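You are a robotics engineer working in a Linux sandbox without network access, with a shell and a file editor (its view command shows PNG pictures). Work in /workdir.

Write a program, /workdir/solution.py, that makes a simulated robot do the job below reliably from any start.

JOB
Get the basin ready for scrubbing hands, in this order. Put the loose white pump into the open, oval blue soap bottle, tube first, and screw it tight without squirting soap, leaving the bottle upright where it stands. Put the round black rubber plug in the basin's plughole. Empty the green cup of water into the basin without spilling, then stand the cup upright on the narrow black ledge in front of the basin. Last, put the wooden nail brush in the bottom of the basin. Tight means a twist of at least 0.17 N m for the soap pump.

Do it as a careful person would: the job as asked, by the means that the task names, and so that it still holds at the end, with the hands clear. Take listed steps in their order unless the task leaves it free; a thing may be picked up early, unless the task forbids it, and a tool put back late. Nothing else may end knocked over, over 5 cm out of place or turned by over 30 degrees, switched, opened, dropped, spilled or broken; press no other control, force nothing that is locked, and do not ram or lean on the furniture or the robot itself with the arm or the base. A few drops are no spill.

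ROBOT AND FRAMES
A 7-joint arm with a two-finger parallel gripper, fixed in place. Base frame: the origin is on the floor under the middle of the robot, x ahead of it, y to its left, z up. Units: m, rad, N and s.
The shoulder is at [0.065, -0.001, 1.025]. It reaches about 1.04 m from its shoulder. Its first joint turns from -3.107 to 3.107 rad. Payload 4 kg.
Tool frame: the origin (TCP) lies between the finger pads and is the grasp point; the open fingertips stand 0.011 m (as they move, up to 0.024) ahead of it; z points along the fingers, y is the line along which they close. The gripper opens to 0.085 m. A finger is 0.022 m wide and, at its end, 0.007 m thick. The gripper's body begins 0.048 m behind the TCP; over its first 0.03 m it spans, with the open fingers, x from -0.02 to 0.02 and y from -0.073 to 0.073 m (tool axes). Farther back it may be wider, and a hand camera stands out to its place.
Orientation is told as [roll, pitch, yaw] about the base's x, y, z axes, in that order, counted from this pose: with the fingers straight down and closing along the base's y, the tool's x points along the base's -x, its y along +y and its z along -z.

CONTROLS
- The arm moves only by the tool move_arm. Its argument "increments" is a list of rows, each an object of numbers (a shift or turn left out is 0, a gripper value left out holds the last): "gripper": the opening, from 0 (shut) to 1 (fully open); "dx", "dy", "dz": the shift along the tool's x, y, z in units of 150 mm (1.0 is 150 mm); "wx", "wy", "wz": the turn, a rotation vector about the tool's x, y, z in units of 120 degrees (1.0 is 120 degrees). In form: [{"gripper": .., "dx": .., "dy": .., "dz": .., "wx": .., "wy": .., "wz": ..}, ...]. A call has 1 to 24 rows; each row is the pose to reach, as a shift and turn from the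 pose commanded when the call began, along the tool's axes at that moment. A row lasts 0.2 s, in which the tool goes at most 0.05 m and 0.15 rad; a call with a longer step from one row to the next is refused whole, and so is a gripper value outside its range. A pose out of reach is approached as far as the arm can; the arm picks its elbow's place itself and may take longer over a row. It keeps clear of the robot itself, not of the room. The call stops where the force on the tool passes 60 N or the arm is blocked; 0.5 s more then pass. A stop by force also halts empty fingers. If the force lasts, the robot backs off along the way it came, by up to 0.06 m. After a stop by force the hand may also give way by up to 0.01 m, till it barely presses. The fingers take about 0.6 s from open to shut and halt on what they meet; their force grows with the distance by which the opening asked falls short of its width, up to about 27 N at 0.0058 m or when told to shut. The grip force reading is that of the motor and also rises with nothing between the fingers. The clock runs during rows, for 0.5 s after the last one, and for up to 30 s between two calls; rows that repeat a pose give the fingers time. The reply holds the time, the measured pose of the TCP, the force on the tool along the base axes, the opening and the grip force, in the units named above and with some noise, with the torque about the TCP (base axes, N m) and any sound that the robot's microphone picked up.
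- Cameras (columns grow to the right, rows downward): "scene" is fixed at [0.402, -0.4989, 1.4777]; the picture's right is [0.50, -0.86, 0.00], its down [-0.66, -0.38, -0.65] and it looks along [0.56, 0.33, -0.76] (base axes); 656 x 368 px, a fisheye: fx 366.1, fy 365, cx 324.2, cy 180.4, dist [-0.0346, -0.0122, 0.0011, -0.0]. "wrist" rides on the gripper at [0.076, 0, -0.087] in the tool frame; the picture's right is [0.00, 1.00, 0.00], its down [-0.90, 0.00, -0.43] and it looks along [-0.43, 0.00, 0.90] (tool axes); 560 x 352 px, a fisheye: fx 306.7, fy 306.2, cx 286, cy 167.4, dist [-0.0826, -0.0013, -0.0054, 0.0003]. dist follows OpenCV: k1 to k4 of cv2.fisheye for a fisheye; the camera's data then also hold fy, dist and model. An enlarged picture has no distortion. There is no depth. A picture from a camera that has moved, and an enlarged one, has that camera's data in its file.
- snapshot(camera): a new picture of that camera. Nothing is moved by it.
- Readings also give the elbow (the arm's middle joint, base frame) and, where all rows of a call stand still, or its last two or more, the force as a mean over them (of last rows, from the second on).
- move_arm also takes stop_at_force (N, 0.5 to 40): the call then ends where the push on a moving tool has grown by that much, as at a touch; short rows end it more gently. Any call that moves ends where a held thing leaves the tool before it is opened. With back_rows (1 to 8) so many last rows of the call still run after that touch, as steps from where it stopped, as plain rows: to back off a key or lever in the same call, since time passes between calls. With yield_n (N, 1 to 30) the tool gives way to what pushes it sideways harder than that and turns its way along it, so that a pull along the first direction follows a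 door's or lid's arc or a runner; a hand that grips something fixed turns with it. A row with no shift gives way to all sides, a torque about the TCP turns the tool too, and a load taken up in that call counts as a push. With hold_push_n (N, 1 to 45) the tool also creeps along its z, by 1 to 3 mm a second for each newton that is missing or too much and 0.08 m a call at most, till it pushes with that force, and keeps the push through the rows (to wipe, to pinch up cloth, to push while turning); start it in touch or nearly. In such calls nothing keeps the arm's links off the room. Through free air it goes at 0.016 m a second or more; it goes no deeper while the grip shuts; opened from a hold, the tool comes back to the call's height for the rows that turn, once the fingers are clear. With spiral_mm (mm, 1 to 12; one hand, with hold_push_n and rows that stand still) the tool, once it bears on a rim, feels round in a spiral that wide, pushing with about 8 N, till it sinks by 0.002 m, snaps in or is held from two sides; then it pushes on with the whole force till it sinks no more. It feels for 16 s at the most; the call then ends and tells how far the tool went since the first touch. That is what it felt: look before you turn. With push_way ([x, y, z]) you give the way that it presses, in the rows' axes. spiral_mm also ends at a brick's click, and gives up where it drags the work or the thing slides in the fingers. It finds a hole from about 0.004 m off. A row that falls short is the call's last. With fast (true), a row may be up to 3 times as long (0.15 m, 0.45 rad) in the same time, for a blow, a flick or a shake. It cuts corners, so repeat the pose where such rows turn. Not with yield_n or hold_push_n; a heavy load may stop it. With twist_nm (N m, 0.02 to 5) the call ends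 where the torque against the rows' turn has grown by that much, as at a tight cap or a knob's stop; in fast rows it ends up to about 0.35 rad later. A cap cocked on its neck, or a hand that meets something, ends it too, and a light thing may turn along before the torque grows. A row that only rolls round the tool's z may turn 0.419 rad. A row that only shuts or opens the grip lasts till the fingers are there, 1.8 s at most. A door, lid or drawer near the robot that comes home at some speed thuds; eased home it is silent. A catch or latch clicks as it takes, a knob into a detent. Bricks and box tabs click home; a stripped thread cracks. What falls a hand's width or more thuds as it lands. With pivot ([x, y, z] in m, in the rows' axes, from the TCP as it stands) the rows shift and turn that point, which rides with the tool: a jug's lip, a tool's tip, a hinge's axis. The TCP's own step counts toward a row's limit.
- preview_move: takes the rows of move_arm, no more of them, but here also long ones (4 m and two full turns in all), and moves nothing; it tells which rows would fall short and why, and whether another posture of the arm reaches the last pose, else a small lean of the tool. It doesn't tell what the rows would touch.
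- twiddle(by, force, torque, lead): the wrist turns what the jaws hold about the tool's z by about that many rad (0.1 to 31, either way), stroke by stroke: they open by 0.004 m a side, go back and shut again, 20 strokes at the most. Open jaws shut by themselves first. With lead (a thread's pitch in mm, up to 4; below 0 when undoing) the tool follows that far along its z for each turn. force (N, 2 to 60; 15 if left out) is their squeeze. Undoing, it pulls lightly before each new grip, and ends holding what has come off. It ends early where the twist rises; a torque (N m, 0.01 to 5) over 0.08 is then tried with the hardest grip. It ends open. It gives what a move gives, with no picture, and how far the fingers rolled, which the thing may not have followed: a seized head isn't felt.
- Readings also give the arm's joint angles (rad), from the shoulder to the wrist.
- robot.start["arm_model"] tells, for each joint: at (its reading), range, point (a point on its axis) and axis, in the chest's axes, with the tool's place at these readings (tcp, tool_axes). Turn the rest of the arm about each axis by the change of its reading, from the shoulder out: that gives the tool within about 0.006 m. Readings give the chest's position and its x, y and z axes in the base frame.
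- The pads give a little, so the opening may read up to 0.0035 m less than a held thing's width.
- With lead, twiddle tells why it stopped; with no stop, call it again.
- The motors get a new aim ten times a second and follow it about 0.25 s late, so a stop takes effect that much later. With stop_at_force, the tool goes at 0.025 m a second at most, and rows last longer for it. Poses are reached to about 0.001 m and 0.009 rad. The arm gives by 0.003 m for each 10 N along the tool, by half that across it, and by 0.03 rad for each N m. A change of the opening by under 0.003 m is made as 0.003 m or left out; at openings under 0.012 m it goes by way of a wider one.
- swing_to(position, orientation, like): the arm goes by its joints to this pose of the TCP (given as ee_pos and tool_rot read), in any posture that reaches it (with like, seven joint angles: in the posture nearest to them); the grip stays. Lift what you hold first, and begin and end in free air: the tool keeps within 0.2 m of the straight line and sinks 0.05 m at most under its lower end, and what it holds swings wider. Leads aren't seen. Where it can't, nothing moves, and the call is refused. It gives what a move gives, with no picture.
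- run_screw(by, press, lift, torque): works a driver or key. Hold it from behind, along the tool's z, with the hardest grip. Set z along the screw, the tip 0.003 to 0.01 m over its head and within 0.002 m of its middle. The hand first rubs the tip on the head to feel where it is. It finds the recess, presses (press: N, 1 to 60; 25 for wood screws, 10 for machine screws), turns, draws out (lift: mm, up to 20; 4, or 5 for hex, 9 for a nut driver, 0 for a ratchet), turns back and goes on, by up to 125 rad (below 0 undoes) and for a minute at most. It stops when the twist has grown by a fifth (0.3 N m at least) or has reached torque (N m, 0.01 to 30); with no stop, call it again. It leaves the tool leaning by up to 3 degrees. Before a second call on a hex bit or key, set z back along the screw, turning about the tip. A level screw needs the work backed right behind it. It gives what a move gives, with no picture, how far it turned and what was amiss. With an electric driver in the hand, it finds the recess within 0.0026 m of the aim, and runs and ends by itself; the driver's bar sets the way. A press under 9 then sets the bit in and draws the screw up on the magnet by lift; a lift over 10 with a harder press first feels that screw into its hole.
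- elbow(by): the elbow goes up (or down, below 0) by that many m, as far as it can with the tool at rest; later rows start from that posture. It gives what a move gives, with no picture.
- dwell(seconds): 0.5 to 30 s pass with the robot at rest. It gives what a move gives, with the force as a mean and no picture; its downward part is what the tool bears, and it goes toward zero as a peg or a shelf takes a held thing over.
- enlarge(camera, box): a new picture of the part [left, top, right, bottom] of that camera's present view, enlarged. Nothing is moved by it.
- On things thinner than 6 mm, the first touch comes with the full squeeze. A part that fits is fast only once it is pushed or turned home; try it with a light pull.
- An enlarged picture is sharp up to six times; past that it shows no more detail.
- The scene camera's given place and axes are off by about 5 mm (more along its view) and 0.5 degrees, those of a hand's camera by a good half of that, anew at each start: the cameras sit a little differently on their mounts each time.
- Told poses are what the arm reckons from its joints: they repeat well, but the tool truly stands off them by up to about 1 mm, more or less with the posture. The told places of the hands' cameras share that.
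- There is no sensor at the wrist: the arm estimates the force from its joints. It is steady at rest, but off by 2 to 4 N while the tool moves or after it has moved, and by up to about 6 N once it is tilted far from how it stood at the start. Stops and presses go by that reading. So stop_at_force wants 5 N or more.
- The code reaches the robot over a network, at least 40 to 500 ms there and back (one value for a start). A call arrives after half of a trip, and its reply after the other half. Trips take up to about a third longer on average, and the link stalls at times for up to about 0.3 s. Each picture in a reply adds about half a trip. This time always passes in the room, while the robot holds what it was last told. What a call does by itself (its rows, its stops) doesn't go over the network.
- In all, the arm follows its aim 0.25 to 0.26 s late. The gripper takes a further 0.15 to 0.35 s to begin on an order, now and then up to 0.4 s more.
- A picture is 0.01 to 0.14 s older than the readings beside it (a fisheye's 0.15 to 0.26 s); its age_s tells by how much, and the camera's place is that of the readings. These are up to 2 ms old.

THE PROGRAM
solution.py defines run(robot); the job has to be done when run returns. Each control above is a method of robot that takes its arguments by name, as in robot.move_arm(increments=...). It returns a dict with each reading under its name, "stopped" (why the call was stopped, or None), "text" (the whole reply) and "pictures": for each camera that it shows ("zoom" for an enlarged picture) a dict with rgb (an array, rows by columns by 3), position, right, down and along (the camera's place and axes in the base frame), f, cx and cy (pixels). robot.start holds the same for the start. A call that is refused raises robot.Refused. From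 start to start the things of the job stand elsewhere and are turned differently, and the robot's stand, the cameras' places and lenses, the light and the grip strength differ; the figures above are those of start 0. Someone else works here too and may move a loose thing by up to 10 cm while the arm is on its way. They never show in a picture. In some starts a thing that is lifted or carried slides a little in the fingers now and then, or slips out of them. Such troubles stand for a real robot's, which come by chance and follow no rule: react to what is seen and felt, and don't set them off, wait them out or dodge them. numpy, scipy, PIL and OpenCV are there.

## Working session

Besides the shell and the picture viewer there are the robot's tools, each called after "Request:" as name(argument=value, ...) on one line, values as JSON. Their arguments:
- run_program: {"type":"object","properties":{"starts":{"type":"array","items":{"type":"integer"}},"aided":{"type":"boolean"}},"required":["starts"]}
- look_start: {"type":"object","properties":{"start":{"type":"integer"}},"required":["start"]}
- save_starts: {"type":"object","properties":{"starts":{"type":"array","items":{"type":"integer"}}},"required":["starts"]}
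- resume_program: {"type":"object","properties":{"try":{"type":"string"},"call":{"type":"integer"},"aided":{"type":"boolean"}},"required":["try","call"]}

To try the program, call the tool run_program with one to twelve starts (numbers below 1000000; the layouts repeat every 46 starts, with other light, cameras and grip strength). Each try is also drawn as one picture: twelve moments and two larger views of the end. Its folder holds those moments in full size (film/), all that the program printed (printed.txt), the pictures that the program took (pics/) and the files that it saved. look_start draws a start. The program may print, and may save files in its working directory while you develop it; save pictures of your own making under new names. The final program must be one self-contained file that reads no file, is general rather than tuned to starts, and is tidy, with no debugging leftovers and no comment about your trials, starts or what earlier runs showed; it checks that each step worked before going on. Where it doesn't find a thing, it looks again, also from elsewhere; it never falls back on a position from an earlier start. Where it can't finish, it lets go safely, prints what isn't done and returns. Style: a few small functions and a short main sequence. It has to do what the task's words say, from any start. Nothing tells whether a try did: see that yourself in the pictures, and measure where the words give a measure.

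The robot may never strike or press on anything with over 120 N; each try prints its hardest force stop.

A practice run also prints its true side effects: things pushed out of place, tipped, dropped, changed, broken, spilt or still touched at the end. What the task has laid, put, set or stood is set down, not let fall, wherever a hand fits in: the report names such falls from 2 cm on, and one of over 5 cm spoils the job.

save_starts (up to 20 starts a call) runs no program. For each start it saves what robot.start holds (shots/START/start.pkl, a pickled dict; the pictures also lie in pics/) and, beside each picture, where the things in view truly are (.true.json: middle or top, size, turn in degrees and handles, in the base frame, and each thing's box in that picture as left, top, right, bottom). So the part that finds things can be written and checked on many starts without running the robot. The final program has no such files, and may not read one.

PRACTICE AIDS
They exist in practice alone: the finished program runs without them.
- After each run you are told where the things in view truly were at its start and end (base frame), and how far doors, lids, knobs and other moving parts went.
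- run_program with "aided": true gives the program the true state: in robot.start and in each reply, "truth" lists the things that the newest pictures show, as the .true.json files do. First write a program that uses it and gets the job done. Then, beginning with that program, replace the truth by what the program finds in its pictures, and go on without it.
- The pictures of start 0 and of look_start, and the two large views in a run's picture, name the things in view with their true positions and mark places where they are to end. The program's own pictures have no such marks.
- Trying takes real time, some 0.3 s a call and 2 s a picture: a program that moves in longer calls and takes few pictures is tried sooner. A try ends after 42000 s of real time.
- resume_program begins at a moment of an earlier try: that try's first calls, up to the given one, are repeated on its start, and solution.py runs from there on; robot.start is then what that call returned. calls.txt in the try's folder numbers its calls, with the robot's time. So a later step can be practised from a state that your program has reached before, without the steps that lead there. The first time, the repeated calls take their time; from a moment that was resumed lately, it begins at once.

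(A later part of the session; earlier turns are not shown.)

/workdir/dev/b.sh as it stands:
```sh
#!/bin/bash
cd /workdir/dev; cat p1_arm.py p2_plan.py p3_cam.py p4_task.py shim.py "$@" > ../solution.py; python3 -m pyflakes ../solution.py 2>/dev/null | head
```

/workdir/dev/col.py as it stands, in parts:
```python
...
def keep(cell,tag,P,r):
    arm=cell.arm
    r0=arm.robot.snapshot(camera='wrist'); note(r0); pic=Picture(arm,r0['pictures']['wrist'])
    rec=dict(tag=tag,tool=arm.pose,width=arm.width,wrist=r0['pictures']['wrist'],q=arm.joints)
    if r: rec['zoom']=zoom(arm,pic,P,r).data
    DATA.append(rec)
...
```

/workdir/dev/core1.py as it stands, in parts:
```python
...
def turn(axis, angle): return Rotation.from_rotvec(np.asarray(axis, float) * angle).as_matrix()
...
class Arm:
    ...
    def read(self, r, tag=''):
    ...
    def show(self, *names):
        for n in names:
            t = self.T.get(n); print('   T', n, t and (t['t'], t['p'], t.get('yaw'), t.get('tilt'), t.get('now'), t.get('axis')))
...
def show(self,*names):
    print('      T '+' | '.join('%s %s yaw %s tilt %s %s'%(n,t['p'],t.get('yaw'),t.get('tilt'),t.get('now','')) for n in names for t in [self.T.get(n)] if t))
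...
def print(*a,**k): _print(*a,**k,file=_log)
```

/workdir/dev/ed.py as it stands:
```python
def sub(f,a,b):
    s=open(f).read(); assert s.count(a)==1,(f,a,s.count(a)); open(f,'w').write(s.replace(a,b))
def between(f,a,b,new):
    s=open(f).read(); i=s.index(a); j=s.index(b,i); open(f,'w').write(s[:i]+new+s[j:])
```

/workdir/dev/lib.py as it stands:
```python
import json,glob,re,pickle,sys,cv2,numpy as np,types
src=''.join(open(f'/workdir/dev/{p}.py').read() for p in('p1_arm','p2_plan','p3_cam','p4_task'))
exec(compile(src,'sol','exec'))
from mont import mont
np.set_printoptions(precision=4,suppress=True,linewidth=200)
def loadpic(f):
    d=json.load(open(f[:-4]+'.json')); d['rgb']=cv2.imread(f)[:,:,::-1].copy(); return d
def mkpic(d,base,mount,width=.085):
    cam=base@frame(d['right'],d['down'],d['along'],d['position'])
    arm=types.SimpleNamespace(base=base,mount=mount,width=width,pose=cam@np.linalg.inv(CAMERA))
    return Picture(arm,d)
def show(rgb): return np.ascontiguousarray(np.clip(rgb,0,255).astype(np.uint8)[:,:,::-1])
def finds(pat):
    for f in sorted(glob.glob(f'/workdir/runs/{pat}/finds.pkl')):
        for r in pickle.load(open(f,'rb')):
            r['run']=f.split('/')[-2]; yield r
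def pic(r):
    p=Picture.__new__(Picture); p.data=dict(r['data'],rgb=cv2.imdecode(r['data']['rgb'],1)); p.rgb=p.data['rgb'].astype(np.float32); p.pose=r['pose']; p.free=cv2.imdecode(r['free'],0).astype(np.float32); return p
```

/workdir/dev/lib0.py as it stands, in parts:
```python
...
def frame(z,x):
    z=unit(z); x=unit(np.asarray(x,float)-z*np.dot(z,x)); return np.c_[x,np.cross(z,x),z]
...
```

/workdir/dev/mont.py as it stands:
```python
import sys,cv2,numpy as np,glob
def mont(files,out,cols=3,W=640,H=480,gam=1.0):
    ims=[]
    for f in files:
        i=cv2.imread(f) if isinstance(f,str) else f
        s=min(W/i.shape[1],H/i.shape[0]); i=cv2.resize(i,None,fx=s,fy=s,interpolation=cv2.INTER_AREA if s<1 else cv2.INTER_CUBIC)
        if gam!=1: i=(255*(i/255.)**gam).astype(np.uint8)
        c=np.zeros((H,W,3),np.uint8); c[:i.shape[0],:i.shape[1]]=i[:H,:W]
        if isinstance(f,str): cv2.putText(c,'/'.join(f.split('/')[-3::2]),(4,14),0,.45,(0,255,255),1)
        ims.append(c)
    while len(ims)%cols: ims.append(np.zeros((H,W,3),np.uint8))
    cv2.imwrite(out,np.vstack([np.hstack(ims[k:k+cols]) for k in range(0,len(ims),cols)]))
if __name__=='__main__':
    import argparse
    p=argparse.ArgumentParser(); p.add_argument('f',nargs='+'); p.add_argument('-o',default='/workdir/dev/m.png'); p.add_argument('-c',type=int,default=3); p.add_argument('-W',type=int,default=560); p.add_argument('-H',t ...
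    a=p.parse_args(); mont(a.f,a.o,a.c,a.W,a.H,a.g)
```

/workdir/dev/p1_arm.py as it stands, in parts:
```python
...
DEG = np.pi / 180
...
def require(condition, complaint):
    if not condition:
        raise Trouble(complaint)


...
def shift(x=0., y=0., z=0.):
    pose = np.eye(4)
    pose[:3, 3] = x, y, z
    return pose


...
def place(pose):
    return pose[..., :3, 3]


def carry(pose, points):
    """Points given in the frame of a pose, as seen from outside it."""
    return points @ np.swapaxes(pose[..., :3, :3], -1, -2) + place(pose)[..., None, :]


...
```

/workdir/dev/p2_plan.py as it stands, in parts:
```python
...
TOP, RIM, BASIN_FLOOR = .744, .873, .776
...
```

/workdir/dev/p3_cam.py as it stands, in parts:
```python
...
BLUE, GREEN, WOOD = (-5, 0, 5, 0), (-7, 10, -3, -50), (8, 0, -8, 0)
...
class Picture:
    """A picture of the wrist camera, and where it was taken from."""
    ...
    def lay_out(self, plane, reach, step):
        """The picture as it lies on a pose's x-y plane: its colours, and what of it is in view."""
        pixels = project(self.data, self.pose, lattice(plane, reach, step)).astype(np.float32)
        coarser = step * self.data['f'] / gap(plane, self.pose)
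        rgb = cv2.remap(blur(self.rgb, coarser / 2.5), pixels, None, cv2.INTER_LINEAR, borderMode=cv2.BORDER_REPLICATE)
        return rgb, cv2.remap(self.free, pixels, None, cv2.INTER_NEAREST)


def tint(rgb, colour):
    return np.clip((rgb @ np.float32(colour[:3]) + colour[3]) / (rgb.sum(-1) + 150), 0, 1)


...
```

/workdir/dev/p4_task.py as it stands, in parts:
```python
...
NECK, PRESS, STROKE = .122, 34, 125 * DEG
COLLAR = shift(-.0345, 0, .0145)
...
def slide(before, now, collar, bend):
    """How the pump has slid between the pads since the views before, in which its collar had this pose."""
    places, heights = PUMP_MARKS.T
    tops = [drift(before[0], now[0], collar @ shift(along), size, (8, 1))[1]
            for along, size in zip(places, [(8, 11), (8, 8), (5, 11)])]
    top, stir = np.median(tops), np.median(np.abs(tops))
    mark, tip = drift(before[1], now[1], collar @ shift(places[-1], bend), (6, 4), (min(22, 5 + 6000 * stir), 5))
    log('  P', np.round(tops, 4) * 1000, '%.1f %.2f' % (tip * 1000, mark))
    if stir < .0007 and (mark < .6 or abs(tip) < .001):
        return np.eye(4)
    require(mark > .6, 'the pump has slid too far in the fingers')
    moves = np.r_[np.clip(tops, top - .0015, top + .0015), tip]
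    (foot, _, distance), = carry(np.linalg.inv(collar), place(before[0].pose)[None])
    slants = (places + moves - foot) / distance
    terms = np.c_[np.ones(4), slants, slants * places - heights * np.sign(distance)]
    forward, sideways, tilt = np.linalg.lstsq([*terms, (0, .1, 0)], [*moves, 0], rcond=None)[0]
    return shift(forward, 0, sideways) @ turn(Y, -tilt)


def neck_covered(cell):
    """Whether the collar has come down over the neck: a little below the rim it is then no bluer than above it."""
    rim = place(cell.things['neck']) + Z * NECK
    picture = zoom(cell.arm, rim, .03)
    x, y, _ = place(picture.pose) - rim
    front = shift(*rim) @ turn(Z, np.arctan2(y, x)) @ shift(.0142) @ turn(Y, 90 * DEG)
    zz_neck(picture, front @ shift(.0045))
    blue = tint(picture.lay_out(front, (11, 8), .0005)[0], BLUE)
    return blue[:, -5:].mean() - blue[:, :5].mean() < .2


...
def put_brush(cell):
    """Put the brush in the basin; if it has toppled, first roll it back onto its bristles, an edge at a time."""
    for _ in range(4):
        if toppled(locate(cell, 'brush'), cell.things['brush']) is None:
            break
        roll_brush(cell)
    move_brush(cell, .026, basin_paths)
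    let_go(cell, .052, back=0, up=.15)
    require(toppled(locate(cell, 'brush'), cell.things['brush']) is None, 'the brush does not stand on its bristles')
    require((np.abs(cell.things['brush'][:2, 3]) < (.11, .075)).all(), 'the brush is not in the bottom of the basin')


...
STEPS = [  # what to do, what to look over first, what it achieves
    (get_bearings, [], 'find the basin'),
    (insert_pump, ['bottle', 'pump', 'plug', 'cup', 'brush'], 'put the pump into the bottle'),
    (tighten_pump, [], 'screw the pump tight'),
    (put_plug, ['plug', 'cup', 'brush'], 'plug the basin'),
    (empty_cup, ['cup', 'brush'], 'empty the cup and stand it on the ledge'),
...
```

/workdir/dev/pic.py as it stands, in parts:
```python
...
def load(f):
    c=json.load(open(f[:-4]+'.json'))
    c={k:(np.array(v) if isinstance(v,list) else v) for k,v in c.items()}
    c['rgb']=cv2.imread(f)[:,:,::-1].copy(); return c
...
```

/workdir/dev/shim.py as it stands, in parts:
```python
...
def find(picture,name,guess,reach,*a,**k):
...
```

Request:
resume_program(try="088_start1059", call=86, aided=true)

```text
start 1059: the program ran to its end; ended at 156 s after 2 calls; force stops 0; side effects: soap bottle/cap is still touched; picture: runs/091_start1059/film.png
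truly, at the start (base frame, m): blue soap bottle middle [0.254, 0.335, 0.805], turned -51.0 degrees; rubber basin plug middle [0.39, 0.234, 0.763], turned -177.0 degrees; plughole top [0.419, 0.514, 0.772], turned -45.0 degrees; plastic cup middle [0.598, -0.011, 0.794], turned 35.0 degrees; white basin middle [0.421, 0.521, 0.808], turned -45.0 degrees; basin ledge top [0.249, 0.348, 0.744], turned -45.0 degrees; nail brush middle [0.153, 0.439, 0.761], turned -49.0 degrees; basin top [0.421, 0.521, 0.78], turned -45.0 degrees; spare pump head middle [0.688, -0.092, 0.895], slid to -0.0 (shut 0.0, open 0.011); spare pump middle [0.693, -0.085, 0.813], turned -37.0 degrees
truly, at the end (base frame, m): blue soap bottle middle [0.254, 0.335, 0.805], turned -51.0 degrees; rubber basin plug middle [0.39, 0.234, 0.763], turned -177.0 degrees; plughole top [0.419, 0.514, 0.772], turned -45.0 degrees; plastic cup middle [0.598, -0.011, 0.794], turned 35.0 degrees; white basin middle [0.421, 0.521, 0.808], turned -45.0 degrees; basin ledge top [0.249, 0.348, 0.744], turned -45.0 degrees; nail brush middle [0.153, 0.439, 0.761], turned -49.0 degrees; basin top [0.421, 0.521, 0.78], turned -45.0 degrees; soap pump middle [0.299, 0.323, 0.758], turned 26.0 degrees; soap pump head middle [0.327, 0.245, 0.756], slid to -0.0 (shut 0.0, open 0.011); tap knob middle [0.497, 0.591, 1.034], turned to 0.0 degrees (shut 0.0, open 90.0)
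truly, parts that move: spare pump head slides from 0 (shut) to 11 (open) mm: -0 at the start, -0 to -0 on the way, -0 at the end; tap knob turns from 0 (shut) to 90 (open) degrees: 0 at the start, 0 to 0 on the way, 0 at the end; soap pump head slides from 0 (shut) to 11 (open) mm: -0 at the start, -0 to -0 on the way, -0 at the end
{'name': 'blue soap bottle', 'centre': [0.254, 0.335, 0.805], 'yaw': -51.0, 'tilt': 0}
{'name': 'soap pump', 'centre': [0.299, 0.323, 0.758], 'yaw': 26.0, 'tilt': 90}
{'name': 'soap pump head', 'centre': [0.327, 0.245, 0.756]}
[0.3216, 0.2749, 0.7725] [0.002, 0.353, -1.124] 0.0275
```

Request:
resume_program(try="088_start1059", call=87)

```text
start 1059: the program ran to its end; ended at 156 s after 2 calls; force stops 0; side effects: soap bottle/cap is still touched; picture: runs/092_start1059/film.png
truly, at the start (base frame, m): blue soap bottle middle [0.254, 0.335, 0.805], turned -51.0 degrees; rubber basin plug middle [0.39, 0.234, 0.763], turned -177.0 degrees; plughole top [0.419, 0.514, 0.772], turned -45.0 degrees; plastic cup middle [0.598, -0.011, 0.794], turned 35.0 degrees; white basin middle [0.421, 0.521, 0.808], turned -45.0 degrees; basin ledge top [0.249, 0.348, 0.744], turned -45.0 degrees; nail brush middle [0.153, 0.439, 0.761], turned -49.0 degrees; basin top [0.421, 0.521, 0.78], turned -45.0 degrees; spare pump head middle [0.688, -0.092, 0.895], slid to -0.0 (shut 0.0, open 0.011); spare pump middle [0.693, -0.085, 0.813], turned -37.0 degrees
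truly, at the end (base frame, m): blue soap bottle middle [0.254, 0.335, 0.805], turned -51.0 degrees; rubber basin plug middle [0.39, 0.234, 0.763], turned -177.0 degrees; plughole top [0.419, 0.514, 0.772], turned -45.0 degrees; plastic cup middle [0.598, -0.011, 0.794], turned 35.0 degrees; white basin middle [0.421, 0.521, 0.808], turned -45.0 degrees; basin ledge top [0.249, 0.348, 0.744], turned -45.0 degrees; nail brush middle [0.153, 0.439, 0.761], turned -49.0 degrees; basin top [0.421, 0.521, 0.78], turned -45.0 degrees; soap pump middle [0.299, 0.323, 0.758], turned 26.0 degrees; soap pump head middle [0.327, 0.245, 0.756], slid to -0.0 (shut 0.0, open 0.011); tap knob middle [0.497, 0.591, 1.034], turned to 0.0 degrees (shut 0.0, open 90.0)
truly, parts that move: spare pump head slides from 0 (shut) to 11 (open) mm: -0 at the start, -0 to -0 on the way, -0 at the end; soap pump head slides from 0 (shut) to 11 (open) mm: -0 at the start, -0 to -0 on the way, -0 at the end; tap knob turns from 0 (shut) to 90 (open) degrees: 0 at the start, 0 to 0 on the way, 0 at the end
[0.3219, 0.2748, 0.7721] [0.002, 0.353, -1.124] 0.0275
```

Request:
resume_program(try="088_start1059", call=94)

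```text
start 1059: the program ran to its end; ended at 169 s after 2 calls; force stops 0; side effects: soap bottle/cap is still touched; picture: runs/093_start1059/film.png
truly, at the start (base frame, m): blue soap bottle middle [0.254, 0.335, 0.805], turned -51.0 degrees; rubber basin plug middle [0.39, 0.234, 0.763], turned -177.0 degrees; plughole top [0.419, 0.514, 0.772], turned -45.0 degrees; plastic cup middle [0.598, -0.011, 0.794], turned 35.0 degrees; white basin middle [0.421, 0.521, 0.808], turned -45.0 degrees; basin ledge top [0.249, 0.348, 0.744], turned -45.0 degrees; nail brush middle [0.153, 0.439, 0.761], turned -49.0 degrees; basin top [0.421, 0.521, 0.78], turned -45.0 degrees; spare pump head middle [0.688, -0.092, 0.895], slid to -0.0 (shut 0.0, open 0.011); spare pump middle [0.693, -0.085, 0.813], turned -37.0 degrees
truly, at the end (base frame, m): blue soap bottle middle [0.254, 0.335, 0.805], turned -51.0 degrees; rubber basin plug middle [0.39, 0.234, 0.763], turned -177.0 degrees; plughole top [0.419, 0.514, 0.772], turned -45.0 degrees; plastic cup middle [0.598, -0.011, 0.794], turned 35.0 degrees; white basin middle [0.421, 0.521, 0.808], turned -45.0 degrees; basin ledge top [0.249, 0.348, 0.744], turned -45.0 degrees; nail brush middle [0.153, 0.439, 0.761], turned -49.0 degrees; basin top [0.421, 0.521, 0.78], turned -45.0 degrees; soap pump middle [0.258, 0.329, 0.952], turned 130.0 degrees; soap pump head middle [0.26, 0.342, 1.034], slid to -0.0 (shut 0.0, open 0.011); tap knob middle [0.497, 0.591, 1.034], turned to 0.0 degrees (shut 0.0, open 90.0)
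truly, parts that move: spare pump head slides from 0 (shut) to 11 (open) mm: -0 at the start, -0 to -0 on the way, -0 at the end; soap pump head slides from 0 (shut) to 11 (open) mm: -0 at the start, -0 to -0 on the way, -0 at the end; tap knob turns from 0 (shut) to 90 (open) degrees: 0 at the start, 0 to 0 on the way, 0 at the end
[0.26, 0.3224, 1.0055] [-0.009, -1.222, 2.018] 0.0275
```

```bash
cd /workdir; cp dev/final_088.py solution.py; ls runs/09[1-3]*/pics; for f in $(grep -l "'slide'" dev/t*.py | tail -1) $(grep -l "'neck'" dev/t*.py | xargs grep -l keep.pkl | tail -1); do echo == $f; cat $f; done
```

```text
runs/091_start1059/pics:
108_zoom.json
108_zoom.png
109_wrist.json
109_wrist.png

runs/092_start1059/pics:
110_zoom.json
110_zoom.png
111_wrist.json
111_wrist.png

runs/093_start1059/pics:
119_zoom.json
119_zoom.png
120_wrist.json
120_wrist.png
== dev/t48.py
exec(open("lib.py").read())
def log(*a): OUT.append(' '.join(str(x) for x in a).replace('  P','').replace('0.','.'))
def P(d):
    p=Picture.__new__(Picture); p.data=d['data']; p.rgb=d['data']['rgb'].astype(np.float32); p.pose=d['pose']; p.free=np.ones(p.rgb.shape[:2],np.float32); return p
def true_in_tool(k):
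    t=k['true']; c=place(k['base']@shift(*t['pump']['centre'])); h=place(k['base']@shift(*t['head']['centre'])) if 'head' in t else c
    return carry(np.linalg.inv(k['tool']),np.array([c,h]))
CASES=[]
for f in sorted(glob.glob('/workdir/runs/0[45]*/keep.pkl')):
    K=pickle.load(open(f,'rb'))
    for i,k in enumerate(K):
        if k['name']!='slide': continue
        pics=[P(d) for d in k['pics']]; lying=k['lying']; a,b=K[i-2],K[i-1]
        tube=find(pics[1],'tube',lying@shift(.098),(.001,.007),sweep=12)[1]; bend=np.linalg.inv(lying)[1]@tube[:,3]
        collar=np.linalg.inv(a['tool'])@lying; d=(true_in_tool(b)-true_in_tool(a))@collar[:3,:3]*1000
        CASES.append((f[14:-9],pics,lying,bend,d))
if __name__=='__main__':
    for name,pics,lying,bend,d in CASES:
        OUT=[]
        try: s=slide(pics[:2],pics[2:],lying,bend); r='fwd %.1f side %.1f tilt %.1f -> mid %.1f'%(s[0,3]*1e3,s[2,3]*1e3,s[2,0]/DEG,(s@shift(.047))[2,3]*1e3)
        except Trouble as e: r=str(e)
        print(name,'|'.join(OUT),'=>',r,' TRUE mid',d[0,[0,2]].round(1))
== dev/t50.py
exec(open('lib.py').read())
SHAPES['collar']=(180,Part([turned((-7,14.2),(7,14.2))],0,WHITE))
SHAPES['thread']=(180,Part([turned((-5,11.5),(5,11.5))],0,BLUE))
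def sides(p,plane,radius):
    rgb,_=p.lay_out(plane,(12,110),.0002)
    e=np.linalg.norm(np.gradient(blur(rgb,1),axis=0).mean(1),axis=-1)
    k=int(round(radius/.0002)); s=np.sqrt(e[2*k:]*e[:-2*k]); m=len(s)//2; s=s[m-22:m+23]
    return (s.argmax()-22)*.2,s.max()
for f in sorted(glob.glob('/workdir/runs/'+sys.argv[1]+'/keep.pkl')):
    A=pickle.load(open(f,'rb')); K=[r for r in A if r['name']=='neck']; base=A[0]['base']
    for r in K:
        p=Picture.__new__(Picture); p.data=r['data']; p.rgb=p.data['rgb'].astype(np.float32); p.pose=r['pose']; p.free=np.ones(p.rgb.shape[:2],np.float32)
        mid=r['front']@shift(z=-.0142)
        t=r['true']; d=(base[:3,:3]@(np.array(t['pump']['centre'])-t['bottle']['centre']))@mid[:3,:3]*1000
        a=sides(p,mid@shift(-.0135 if d[0]<-16 else -.0045),.0142); b=sides(p,mid@shift(.002 if d[0]<-16 else .0085),.0115)
        print(f[18:26],'true',d.round(0),'collar %.1f (%.1f) neck %.1f (%.1f)  diff %.1f'%(*a,*b,a[0]-b[0]))
```

```bash
cd /workdir/dev; cat > t84.py <<'EOF'
from lib import *
def P(d):
    p=Picture.__new__(Picture); p.data=d['data']; p.rgb=d['data']['rgb'].astype(np.float32); p.pose=d['pose']; p.free=np.ones(p.rgb.shape[:2],np.float32); return p
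def true_in_tool(k):
    t=k['true']; c=place(k['base']@shift(*t['pump']['centre'])); h=place(k['base']@shift(*t['head']['centre'])) if 'head' in t else c
    return carry(np.linalg.inv(k['tool']),np.array([c,h]))
necks,slides=[],[]
for f in sorted(glob.glob('/workdir/runs/0[4-9]*/keep.pkl')):
    try: K=pickle.load(open(f,'rb'))
    except Exception as e: print(f,e); continue
    for i,k in enumerate(K):
        if k['name']=='neck': necks.append((f[14:-9],dict(data=k['data'],pose=k['pose']),k['front']@shift(-.0045),k['true'].get('pump',{}).get('centre',[0,0,0])[2]))
        if k['name']=='slide':
            a,b=K[i-2],K[i-1]; collar=np.linalg.inv(a['tool'])@k['lying']
            try: d=(true_in_tool(b)-true_in_tool(a))@collar[:3,:3]*1000
            except KeyError: d=np.full((2,3),np.nan)
            slides.append((f[14:-9],k['pics'],k['lying'],d))
def raw(f):
    d=loadpic('/workdir/runs/'+f+'_zoom.png'); return dict(data=d,pose=frame(d['right'],d['down'],d['along'],d['position']))
r=raw('090_start1059/pics/123'); rim=np.array([.254,.335,TOP+NECK]); x,y,_=place(r['pose'])-rim
necks.append(('MISS1059',r,shift(*rim)@turn(Z,np.arctan2(y,x))@shift(.0142)@turn(Y,90*DEG),.83))
ax=np.array([.299-.327,.323-.245,0]); a=116*DEG
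lying=shift(.299,.323,TOP)@turn(Z,a)@shift(-.0125)@COLLAR
print(slides[-1][2].round(2)); print(lying.round(3))
if slides[-1][2][2,2]<0: lying=lying@turn(X,np.pi)
slides.append(('MISS1059',[raw(f) for f in('091_start1059/pics/108','092_start1059/pics/110','093_start1059/pics/119','089_start1059/pics/118')],lying,np.full((2,3),np.nan)))
pickle.dump((necks,slides),open('/tmp/ns.pkl','wb')); print(len(necks),len(slides))
rows=[]
for name,d,front,z in necks:
    b=tint(P(d).lay_out(front,(50,6),.0005)[0],BLUE).mean(0)
    above=b[39:44].mean(); rows.append((name,z,above,[b[50+2*k-2:50+2*k+3].mean()-above for k in(4,8,11,14,17,20,23)]))
rows.sort(key=lambda r:max(r[3][2:5]))
for r in rows[:25]: print(r[0],r[1],'%.2f'%r[2],np.round(r[3],2))
EOF
python3 t84.py
```

```text
[[-0.94  0.33  0.    0.1 ]
 [ 0.33  0.94  0.   -0.24]
 [-0.    0.   -1.    0.76]
 [ 0.    0.    0.    1.  ]]
[[-0.438 -0.899  0.     0.32 ]
 [ 0.899 -0.438  0.     0.281]
 [ 0.     0.     1.     0.758]
 [ 0.     0.     0.     1.   ]]
121 65
MISS1059 0.83 0.18 [-0.   -0.01  0.    0.01  0.11  0.16  0.17]
080_start1024 0.817 0.10 [0.02 0.37 0.4  0.38 0.4  0.4  0.4 ]
080_start1024 0.826 0.09 [0.44 0.42 0.41 0.33 0.4  0.35 0.34]
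080_start1024 0.826 0.10 [0.45 0.45 0.41 0.34 0.42 0.35 0.34]
078_start502 0.817 0.20 [0.02 0.38 0.43 0.33 0.38 0.37 0.39]
078_start502 0.826 0.21 [0.5  0.49 0.45 0.34 0.41 0.36 0.34]
078_start511 0.817 0.04 [0.02 0.36 0.45 0.38 0.41 0.41 0.42]
078_start502 0.826 0.21 [0.5  0.48 0.46 0.34 0.41 0.36 0.35]
078_start511 0.826 0.04 [0.49 0.47 0.47 0.35 0.43 0.39 0.36]
059_start229 0.826 0.00 [0.46 0.42 0.47 0.31 0.39 0.43 0.5 ]
059_start229 0.817 0.00 [0.   0.01 0.47 0.29 0.39 0.41 0.4 ]
059_start229 0.826 0.00 [0.46 0.43 0.47 0.3  0.39 0.42 0.49]
065_start330 0.827 0.15 [0.47 0.43 0.48 0.3  0.36 0.38 0.4 ]
065_start238 0.826 0.01 [0.49 0.47 0.48 0.36 0.45 0.48 0.36]
078_start501 0.817 0.14 [0.02 0.35 0.48 0.38 0.4  0.39 0.4 ]
056_start225 0.826 0.10 [0.52 0.45 0.48 0.3  0.37 0.42 0.35]
056_start217 0.817 0.00 [0.   0.16 0.49 0.19 0.28 0.25 0.25]
056_start225 0.826 0.10 [0.53 0.45 0.49 0.3  0.37 0.43 0.35]
059_start229 0.826 0.00 [0.49 0.44 0.49 0.32 0.39 0.42 0.48]
078_start501 0.826 0.14 [0.53 0.52 0.49 0.35 0.41 0.43 0.41]
078_start501 0.826 0.14 [0.53 0.52 0.49 0.35 0.42 0.44 0.42]
056_start216 0.817 0.13 [0.02 0.19 0.5  0.29 0.4  0.39 0.39]
059_start227 0.826 0.09 [0.51 0.49 0.5  0.35 0.41 0.38 0.37]
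056_start225 0.826 0.10 [0.52 0.46 0.5  0.32 0.39 0.4  0.35]
065_start330 0.827 0.15 [0.51 0.44 0.5  0.32 0.36 0.39 0.42]
```

```bash
cd /workdir/dev; cat > t85.py <<'EOF'
exec(open('lib.py').read())
def log(*a): OUT.append(' '.join(str(x) for x in a).replace('  P','').replace('0.','.'))
def P(d):
    p=Picture.__new__(Picture); p.data=d['data']; p.rgb=d['data']['rgb'].astype(np.float32); p.pose=d['pose']; p.free=np.ones(p.rgb.shape[:2],np.float32); return p
necks,slides=pickle.load(open('/tmp/ns.pkl','rb'))
v=[]
for name,d,front,z in necks:
    b=tint(P(d).lay_out(front,(30,8),.0005)[0],BLUE).mean(0); v.append(b[51:].mean()-b[19:24].mean())
print(np.sort(v)[:8].round(2))
for name,pics,lying,d in slides:
    pics=[P(x) for x in pics]; OUT=[]
    tube=find(pics[1],'tube',lying@shift(.098),(.001,.007),sweep=12)[1]; bend=np.linalg.inv(lying)[1]@tube[:,3]
    try: s=slide(pics[:2],pics[2:],lying,bend); r='fwd %.1f side %.1f tilt %.1f -> mid %.1f'%(s[0,3]*1e3,s[2,3]*1e3,s[2,0]/DEG,(s@shift(.047))[2,3]*1e3)
    except Trouble as e: r=str(e); s=None
    free=pics[1].lay_out(lying@shift(.11,bend),(60,0),.001)[1][0]
    if s is None or not np.allclose(s,np.eye(4)) or np.nanmax(np.abs(np.r_[d[0],0]))>1.5: print(name,'|'.join(OUT),'=>',r,' TRUE mid',d[0,[0,2]].round(1),'view beyond tip',int(free[60:].sum()))
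EOF
python3 t85.py 2>&1 | cut -c1-200
```

```text
[0.07 0.33 0.34 0.35 0.35 0.35 0.35 0.36]
045_start220  [.  .  .4] -2.0 .57 => fwd 0.0 side 0.0 tilt 0.0 -> mid 0.0  TRUE mid [ 0.6 -0.8] view beyond tip 53
045_start221  [-.4 -.4  .4] 3.6 .65 => fwd 0.6 side -2.6 tilt -0.7 -> mid -3.1  TRUE mid [-1.9 -2.6] view beyond tip 20
052_start205  [-1.2 -1.6 -1.2] 7.2 .64 => fwd -1.0 side -2.1 tilt -3.3 -> mid -4.8  TRUE mid [-2.4 -4.3] view beyond tip 49
052_start216  [.  .  .4] .0 .52 => fwd 0.0 side 0.0 tilt 0.0 -> mid 0.0  TRUE mid [ 1.6 -0.5] view beyond tip 51
052_start217  [-.8 -1.2  .4] 6.0 .55 => the pump has slid too far in the fingers  TRUE mid [ 0.2 -6. ] view beyond tip 20
052_start217  [. . .] .0 .62 => fwd 0.0 side 0.0 tilt 0.0 -> mid 0.0  TRUE mid [1.1 0.1] view beyond tip 17
052_start217  [-2.8 -2.4 -3.6] 6.0 .63 => fwd -2.4 side -2.2 tilt -4.1 -> mid -5.6  TRUE mid [-1.8 -5.9] view beyond tip 20
052_start221  [-.8 -1.2  .4] 6.0 .62 => fwd 0.6 side -4.2 tilt -1.3 -> mid -5.2  TRUE mid [-0.9 -4.5] view beyond tip 22
056_start205  [. . .] -.4 .72 => fwd 0.0 side 0.0 tilt 0.0 -> mid 0.0  TRUE mid [-1.   1.9] view beyond tip 49
056_start217  [-2.4 -2.8 -1.6] 7.6 .56 => the pump has slid too far in the fingers  TRUE mid [-2.9 -6.7] view beyond tip 19
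056_start221  [.  .  .8] -.4 .66 => fwd 0.0 side 0.0 tilt 0.0 -> mid 0.0  TRUE mid [ 0.1 -0. ] view beyond tip 23
056_start223  [.  .  .4] -.8 .82 => fwd 0.0 side 0.0 tilt 0.0 -> mid 0.0  TRUE mid [-0.3  1.6] view beyond tip 48
059_start226  [-8.  -1.6 -1.6] 4.0 .77 => fwd -1.7 side -3.8 tilt -1.1 -> mid -4.6  TRUE mid [-0.  -3.4] view beyond tip 42
059_start228  [.4 .4 .8] 5.2 .71 => fwd 1.7 side -2.7 tilt -1.3 -> mid -3.8  TRUE mid [ 1.5 -2.8] view beyond tip 7
059_start229  [. . .] .0 .70 => fwd 0.0 side 0.0 tilt 0.0 -> mid 0.0  TRUE mid [-1.2  2.1] view beyond tip 49
065_start234  [-1.2 -1.6 -2. ] -8.4 .56 => the pump has slid too far in the fingers  TRUE mid [-2.2 -6.4] view beyond tip 50
065_start235  [-1.2 -1.6 -1.2] 1.2 .66 => fwd -1.2 side -0.7 tilt -1.0 -> mid -1.5  TRUE mid [-0.4 -1.7] view beyond tip 48
065_start239  [-.4 -2.  -.4] 4.8 .70 => fwd -0.7 side -1.8 tilt -2.1 -> mid -3.6  TRUE mid [ 0.5 -2.5] view beyond tip 52
065_start330  [.  .  .4] -.4 .66 => fwd 0.0 side 0.0 tilt 0.0 -> mid 0.0  TRUE mid [0.2 0.5] view beyond tip 51
078_start502  [.  .  .4] -.8 .79 => fwd 0.0 side 0.0 tilt 0.0 -> mid 0.0  TRUE mid [ 1.2 -0.2] view beyond tip 36
078_start505  [-1.6 -2.  -2. ] .4 .79 => fwd -1.8 side 0.1 tilt -1.3 -> mid -1.0  TRUE mid [-1.4 -0.7] view beyond tip 46
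078_start506  [.  .  .4] -.8 .79 => fwd 0.0 side 0.0 tilt 0.0 -> mid 0.0  TRUE mid [1.  0.8] view beyond tip 49
078_start509  [-1.6 -1.2 -.8] -4.0 .50 => the pump has slid too far in the fingers  TRUE mid [ -0.6 -10.7] view beyond tip 53
078_start509  [-.8  .   .4] 6.4 .79 => fwd 0.3 side -3.7 tilt -1.5 -> mid -4.9  TRUE mid [ 0.7 -4.4] view beyond tip 52
```

```bash
cd /workdir/dev; cat > t86.py <<'EOF'
exec(open('t85.py').read().split('v=[]')[0])
name,pics,lying,d=slides[-1]; pics=[P(x) for x in pics]; OUT=[]
m,tube=find(pics[1],'tube',lying@shift(.098),(.001,.007),sweep=12); bend=np.linalg.inv(lying)[1]@tube[:,3]
print(m,bend)
try: print(slide(pics[:2],pics[2:],lying,bend).round(4))
except Trouble as e: print(e)
print(OUT, pics[1].lay_out(lying@shift(.11,bend),(30,0),.001)[1][0].astype(int))
ims=[show(255*(p.rgb/255)**.7) for p in pics]+[cv2.imread('/workdir/runs/091_start1059/pics/109_wrist.png'),cv2.imread('/workdir/runs/093_start1059/pics/120_wrist.png')]
ims=[cv2.resize(i,(int(i.shape[1]*400/i.shape[0]),400)) for i in ims]
rows=[np.hstack(ims[:4]),np.hstack(ims[4:])]; w=max(r.shape[1] for r in rows)
cv2.imwrite('o.png',np.vstack([np.pad(r,((0,0),(0,w-r.shape[1]),(0,0))) for r in rows]))
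EOF
python3 t86.py
```

```text
0.6771019 0.002554530289505308
[[1. 0. 0. 0.]
 [0. 1. 0. 0.]
 [0. 0. 1. 0.]
 [0. 0. 0. 1.]]
[' [.4 .8 .4] 7.6 .39'] [1 1 1 1 1 1 1 1 1 1 1 1 1 1 1 1 1 1 1 1 1 1 1 1 1 1 1 1 1 1 1 1 1 1 1 1 1 1 1 1 0 0 0 0 0 0 0 0 0 0 0 0 0 0 0 0 0 0 0 0 0]
```

View /workdir/dev/o.png

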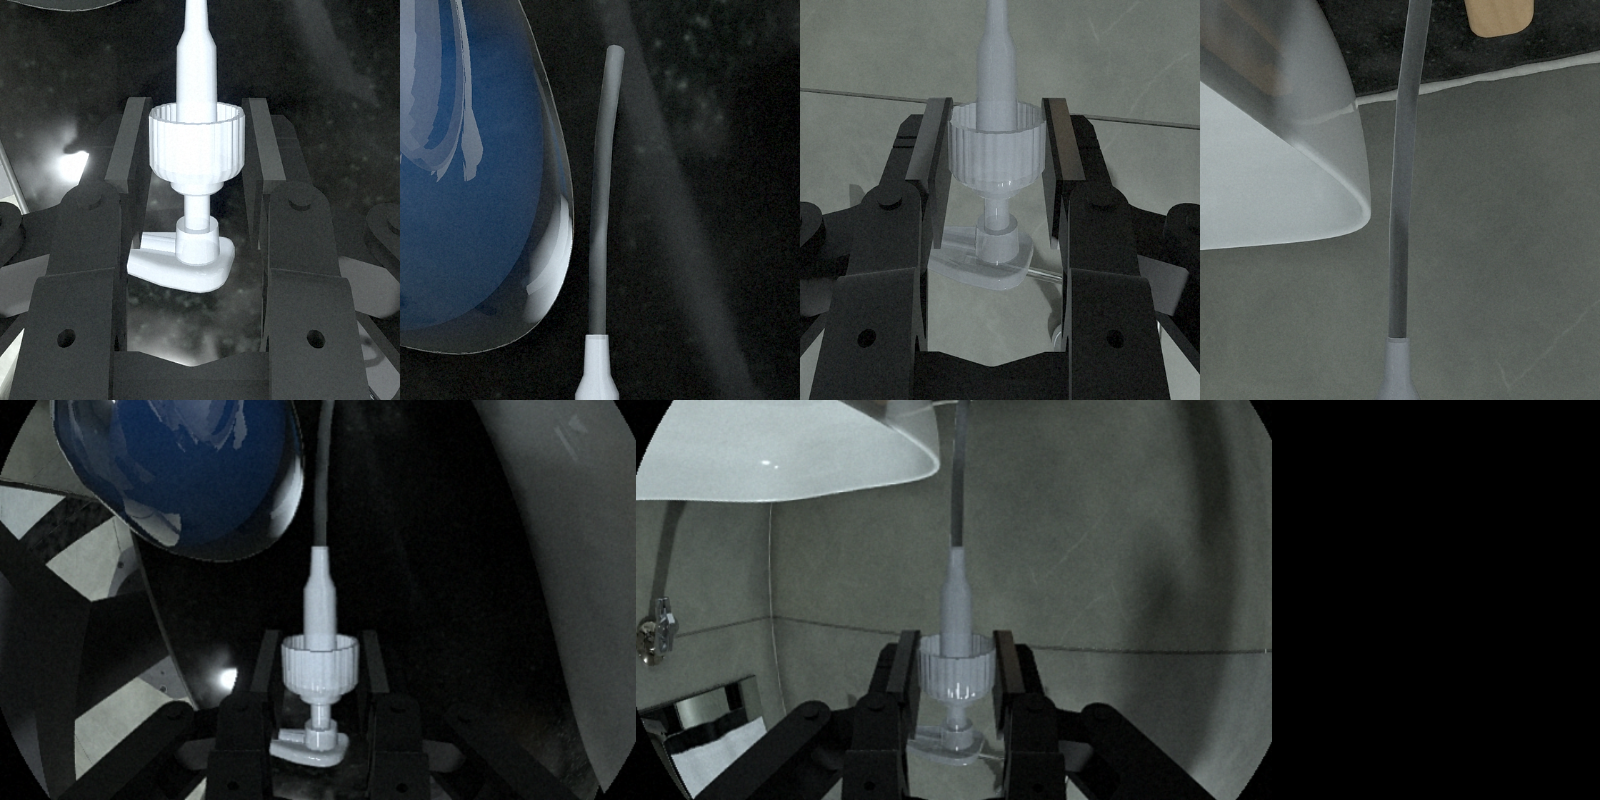

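```bash
cd /workdir/dev; cat > t87.py <<'EOF'
exec(open('t85.py').read().split('v=[]')[0])
rows=[]
for name,pics,lying,d in slides:
    pics=[P(x) for x in pics]; OUT=[]
    tube=find(pics[1],'tube',lying@shift(.098),(.001,.007),sweep=12)[1]; bend=np.linalg.inv(lying)[1]@tube[:,3]
    try: s=slide(pics[:2],pics[2:],lying,bend)
    except Trouble as e: continue
    if np.allclose(s,np.eye(4)): rows.append((float(OUT[0].split()[-1]),name,OUT[0],d[0,[0,2]].round(1),int(pics[1].lay_out(lying@shift(.11,bend),(60,0),.001)[1][0][60:].sum())))
rows.sort(key=lambda r:r[0]); print(len(rows))
for r in rows[:16]: print(*r[1:])
EOF
python3 t87.py
```

```text
51
MISS1059  [.4 .8 .4] 7.6 .39 [nan nan] 10
065_start357  [. . .] .0 .47 [-0.7  0.5] 10
078_start507  [. . .] .0 .50 [-0.  -0.1] 12
052_start216  [.  .  .4] .0 .52 [ 1.6 -0.5] 51
059_start231  [.4 .  . ] .0 .52 [ 0.6 -0.7] 13
045_start220  [.  .  .4] -2.0 .57 [ 0.6 -0.8] 53
052_start219  [ .  -.4  .4] .0 .57 [ 0.5 -0.6] 11
056_start219  [. . .] -.4 .57 [ 0.7 -0.9] 10
087_start1042  [. . .] -.4 .58 [ 0.5 -0.3] 22
056_start217  [. . .] .0 .60 [ 0.7 -0.9] 19
052_start217  [. . .] .0 .62 [1.1 0.1] 17
056_start216  [.  .  .4] -.4 .62 [ 0.7 -0.5] 50
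045_start218  [.  .  .4] .0 .63 [ 0.4 -0.4] 42
045_start219  [ .   .  -.4] .0 .63 [ 0.9 -1. ] 24
080_start1025  [. . .] -.4 .64 [ 1.5 -0.6] 28
045_start219  [. . .] .0 .65 [ 0.2 -0. ] 11
```

```bash
cd /workdir/dev; cat > e.py <<'EOF'
from ed import *
sub('p4_task.py', "    if stir < .0007 and (mark < .6 or abs(tip) < .001):", "    if stir < .0007 and mark > .42 and abs(tip) < (.001 if mark > .6 else .0025):")
sub('p4_task.py', '''it is then no bluer than above it."""
''', '''it is then no bluer than above it.
    Farther down, the blue neck has to show in front of the pump."""
''')
sub('p4_task.py', """    blue = tint(picture.lay_out(front, (11, 8), .0005)[0], BLUE)
    return blue[:, -5:].mean() - blue[:, :5].mean() < .2
""", """    blue = tint(picture.lay_out(front, (30, 8), .0005)[0], BLUE).mean(0)
    above, below, neck = blue[19:24].mean(), blue[37:42].mean(), blue[51:].mean()
    log('  neck', round(below - above, 2), round(neck - above, 2))
    require(neck - above > .17, 'the tube has gone down beside the bottle')
    return below - above < .2
""")
sub('p4_task.py', """    for _ in range(4):
        try:
            if loose:""", """    for _ in range(6):
        try:
            if loose:""")
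EOF
python3 e.py; cat > x9.py <<'EOF'

_slide=slide; WRONG=[8,-8]
def slide(*a):
    s=_slide(*a)
    return s@turn(Y,WRONG.pop()*DEG) if WRONG else s
del STEPS[3:]
EOF
./b.sh x9.py; grep -n "^STEPS" -A3 p4_task.py
```

```text
506:STEPS = [  # what to do, what to look over first, what it achieves
507-    (get_bearings, [], 'find the basin'),
508-    (insert_pump, ['bottle', 'pump', 'plug', 'cup', 'brush'], 'put the pump into the bottle'),
509-    (tighten_pump, [], 'screw the pump tight'),
```

Request:
run_program(starts=[1059,1058], aided=true)

```text
start 1059: the program ran to its end; ended at 554 s after 325 calls; force stops 0; side effects: none; picture: runs/094_start1059/film.png
truly, at the start (base frame, m): blue soap bottle middle [0.254, 0.335, 0.805], turned -51.0 degrees; rubber basin plug middle [0.39, 0.234, 0.763], turned -177.0 degrees; plughole top [0.419, 0.514, 0.772], turned -45.0 degrees; plastic cup middle [0.598, -0.011, 0.794], turned 35.0 degrees; white basin middle [0.421, 0.521, 0.808], turned -45.0 degrees; basin ledge top [0.249, 0.348, 0.744], turned -45.0 degrees; nail brush middle [0.153, 0.439, 0.761], turned -49.0 degrees; basin top [0.421, 0.521, 0.78], turned -45.0 degrees; spare pump head middle [0.688, -0.092, 0.895], slid to -0.0 (shut 0.0, open 0.011); spare pump middle [0.693, -0.085, 0.813], turned -37.0 degrees
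truly, at the end (base frame, m): blue soap bottle middle [0.26, 0.337, 0.805], turned -58.0 degrees; rubber basin plug middle [0.458, 0.174, 0.763], turned -172.0 degrees; plughole top [0.419, 0.514, 0.772], turned -45.0 degrees; plastic cup middle [0.598, -0.011, 0.794], turned 35.0 degrees; white basin middle [0.421, 0.521, 0.808], turned -45.0 degrees; nail brush middle [0.153, 0.439, 0.761], turned -49.0 degrees; basin top [0.421, 0.521, 0.78], turned -45.0 degrees; soap pump head middle [0.258, 0.329, 0.895], slid to -0.0 (shut 0.0, open 0.011); soap pump middle [0.26, 0.337, 0.813], turned -21.0 degrees; tap knob middle [0.497, 0.591, 1.034], turned to 0.0 degrees (shut 0.0, open 90.0)
truly, parts that move: spare pump head slides from 0 (shut) to 11 (open) mm: -0 at the start, -0 to -0 on the way, -0 at the end; tap knob turns from 0 (shut) to 90 (open) degrees: 0 at the start, 0 to 0 on the way, 0 at the end; soap pump head slides from 0 (shut) to 11 (open) mm: -0 at the start, -0 to 0.7 on the way, -0 at the end
insert_pump: the pump has slid too far in the fingers
insert_pump: the tube has gone down beside the bottle
insert_pump: no rim is felt

start 1058: the program ran to its end; ended at 708 s after 325 calls; force stops 0; side effects: none; picture: runs/094_start1058/film.png
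truly, at the start (base frame, m): blue soap bottle middle [0.36, 0.37, 0.805], turned -51.0 degrees; rubber basin plug middle [0.551, 0.247, 0.763], turned 133.0 degrees; plughole top [0.525, 0.549, 0.772], turned -45.0 degrees; plastic cup middle [0.523, 0.014, 0.794], turned -149.0 degrees; white basin middle [0.528, 0.556, 0.808], turned -45.0 degrees; basin ledge top [0.355, 0.383, 0.744], turned -45.0 degrees; nail brush middle [0.218, 0.567, 0.761], turned 16.0 degrees; basin top [0.528, 0.556, 0.78], turned -45.0 degrees; spare pump head middle [0.794, -0.056, 0.895], slid to -0.0 (shut 0.0, open 0.011); soap pump head middle [0.434, 0.278, 0.755], slid to -0.0 (shut 0.0, open 0.011); soap pump middle [0.406, 0.356, 0.758], turned 26.0 degrees; spare pump middle [0.799, -0.049, 0.813], turned -37.0 degrees
truly, at the end (base frame, m): blue soap bottle middle [0.351, 0.36, 0.805], turned -65.0 degrees; rubber basin plug middle [0.551, 0.247, 0.763], turned 133.0 degrees; plughole top [0.525, 0.549, 0.772], turned -45.0 degrees; plastic cup middle [0.523, 0.014, 0.794], turned -149.0 degrees; white basin middle [0.528, 0.556, 0.808], turned -45.0 degrees; nail brush middle [0.218, 0.567, 0.761], turned 16.0 degrees; basin top [0.528, 0.556, 0.78], turned -45.0 degrees; soap pump head middle [0.349, 0.352, 0.895], slid to -0.0 (shut 0.0, open 0.011); soap pump middle [0.351, 0.36, 0.813], turned -18.0 degrees; tap knob middle [0.603, 0.626, 1.034], turned to 0.0 degrees (shut 0.0, open 90.0)
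truly, parts that move: spare pump head slides from 0 (shut) to 11 (open) mm: -0 at the start, -0 to -0 on the way, -0 at the end; soap pump head slides from 0 (shut) to 11 (open) mm: -0 at the start, -0 to 0.6 on the way, -0 at the end; tap knob turns from 0 (shut) to 90 (open) degrees: 0 at the start, 0 to 0 on the way, 0 at the end
insert_pump: the tube has gone down beside the bottle
insert_pump: the collar does not go over the neck
```

```bash
cd /workdir; cp dev/final_088.py solution.py; for d in runs/094*; do echo $d; grep -E "^(  P|  S|  neck|!!|=====|  B yaw)| neck [01]" $d/log.txt | cut -c1-150; done
```

```text
runs/094_start1058
===== get_bearings [0. 0. 0.]
===== insert_pump [-1.494   2.4666 -4.0016]
  f look_at<locate<locate_bott neck 1.13 [ 0.014 -0.25 ] 0 off 11.0 err [ 0.7 -0.8] 0  z 0.805 tilt 0 @None 0.0s
  B yaw -8 err -1.6
  P [ 0.  -0.4  0.4] -0.4 0.74
  S bend 2.6 [0. 0. 0.] tilt 8.0
  neck -0.01 -0.0
!! the tube has gone down beside the bottle neck_covered<seat_pump<ins
  f look_at<locate<locate_bott neck 1.13 [ 0.0215 -0.2465] 0 off 11.5 err [ 0.4 -0.8] 0  z 0.805 tilt 0 @None 0.0s
  B yaw -13 err -0.9
  P [0.4 0.  0.4] -0.4 0.71
  S bend 2.6 [0. 0. 0.] tilt -8.0
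  neck 0.25 0.32
  neck 0.25 0.32
  neck 0.23 0.29
  neck 0.26 0.33
  neck 0.24 0.31
  neck 0.24 0.3
  neck 0.22 0.27
  neck 0.25 0.33
  neck 0.27 0.34
  neck 0.28 0.35
  neck 0.25 0.32
  neck 0.27 0.34
  neck 0.27 0.35
  neck 0.29 0.36
  neck 0.29 0.37
  neck 0.28 0.36
  f look_at<locate<locate_bott neck 1.14 [ 0.014  -0.2627] 0 off 16.3 err [ 0.8 -0.8] 0  z 0.805 tilt 0 @None 0.0s
  f look_at<locate<locate_bott neck 1.08 [ 0.014  -0.2627] 0 off 0.0 err [ 0.8 -0.8] 0  z 0.805 tilt 0 @None 0.0s
  B yaw -21 err 0.2
  P [ 0.  -0.4  0.4] -0.8 0.73
  S bend 2.1 [0. 0. 0.] tilt 0.0
  neck 0.02 0.38
===== tighten_pump [-1.494   2.4666 -4.0016]
  B yaw -21 err 0.5
  B yaw -21 err 0.7
  B yaw -21 err 1.0
  B yaw -22 err 0.3
  B yaw -24 err -1.1
  B yaw 78 err 0.6
  B yaw -21 err -1.1
runs/094_start1059
===== get_bearings [0. 0. 0.]
===== insert_pump [ 1.5692 -1.6064 -0.0043]
  f look_at<locate<locate_bott neck 1.11 [ 0.0139 -0.2501] 0 off 12.9 err [-0.2 -0.1] 0  z 0.805 tilt 0 @None 0.0s
  f look_at<locate<locate_bott neck 1.09 [ 0.0142 -0.2501] 0 off 0.2 err [ 0.1 -0.1] 0  z 0.805 tilt 0 @None 0.0s
  B yaw -7 err -1.4
!! refused swing_to it found no way there; nothing moved {'position': array([0.259, 0.323, 1.04 ]), 'orientation': array([ 0.013, -1.222,  1.993]), 'l
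  P [-0.8 -0.4 -0.8] 2.4 0.51
!! the pump has slid too far in the fingers slide<slide<insert_pump
!! refused swing_to it found no way there; nothing moved {'position': array([0.331, 0.256, 1.04 ]), 'orientation': array([-0.002,  0.349, -1.131]), 'l
  f look_at<locate<locate_bott neck 1.17 [ 0.0142 -0.2499] 0 off 13.2 err [0.1 0.2] 0  z 0.805 tilt 0 @None 0.0s
  f look_at<locate<locate_bott neck 1.11 [ 0.0139 -0.2499] 0 off 0.2 err [-0.2  0.2] 0  z 0.805 tilt 0 @None 0.0s
  B yaw -7 err -1.0
  P [-1.2 -2.8 -2.4] 3.6 0.62
  S bend 4.7 [-2.0621  0.      0.1738] tilt 4.7
  neck 0.0 0.02
!! the tube has gone down beside the bottle neck_covered<seat_pump<ins
  f look_at<locate<locate_bott neck 1.13 [-0.0046 -0.2538] 0 off 18.7 err [-0.3  0.5] 0  z 0.805 tilt 0 @None 0.0s
  f look_at<locate<locate_bott neck 1.06 [-0.0043 -0.2538] 0 off 0.2 err [-0.1  0.5] 0  z 0.805 tilt 0 @None 0.0s
  B yaw -10 err -1.5
  P [ 0.  -1.6  0.4] -0.8 0.80
  S bend 2.1 [0. 0. 0.] tilt -8.0
  neck 0.49 0.45
!! no rim is felt touch<seat_pump<insert_pum
  f look_at<locate<locate_bott neck 1.16 [ 0.022  -0.2514] 0 off 12.3 err [0.1 0.8] 0  z 0.805 tilt 0 @None 0.0s
  f look_at<locate<locate_bott neck 1.11 [ 0.022  -0.2514] 0 off 0.0 err [0.1 0.8] 0  z 0.805 tilt 0 @None 0.0s
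  B yaw -9 err -0.2
  P [0.  0.  0.4] 0.0 0.80
  S bend 3.0 [0. 0. 0.] tilt 0.0
  neck 0.46 0.38
  neck 0.02 0.4
===== tighten_pump [ 1.5692 -1.6064 -0.0043]
  B yaw -12 err -1.8
  B yaw -15 err -1.7
  B yaw -14 err -1.0
  B yaw -18 err -1.8
  B yaw -18 err -1.6
  B yaw 89 err 1.2
  B yaw -14 err -1.2
```

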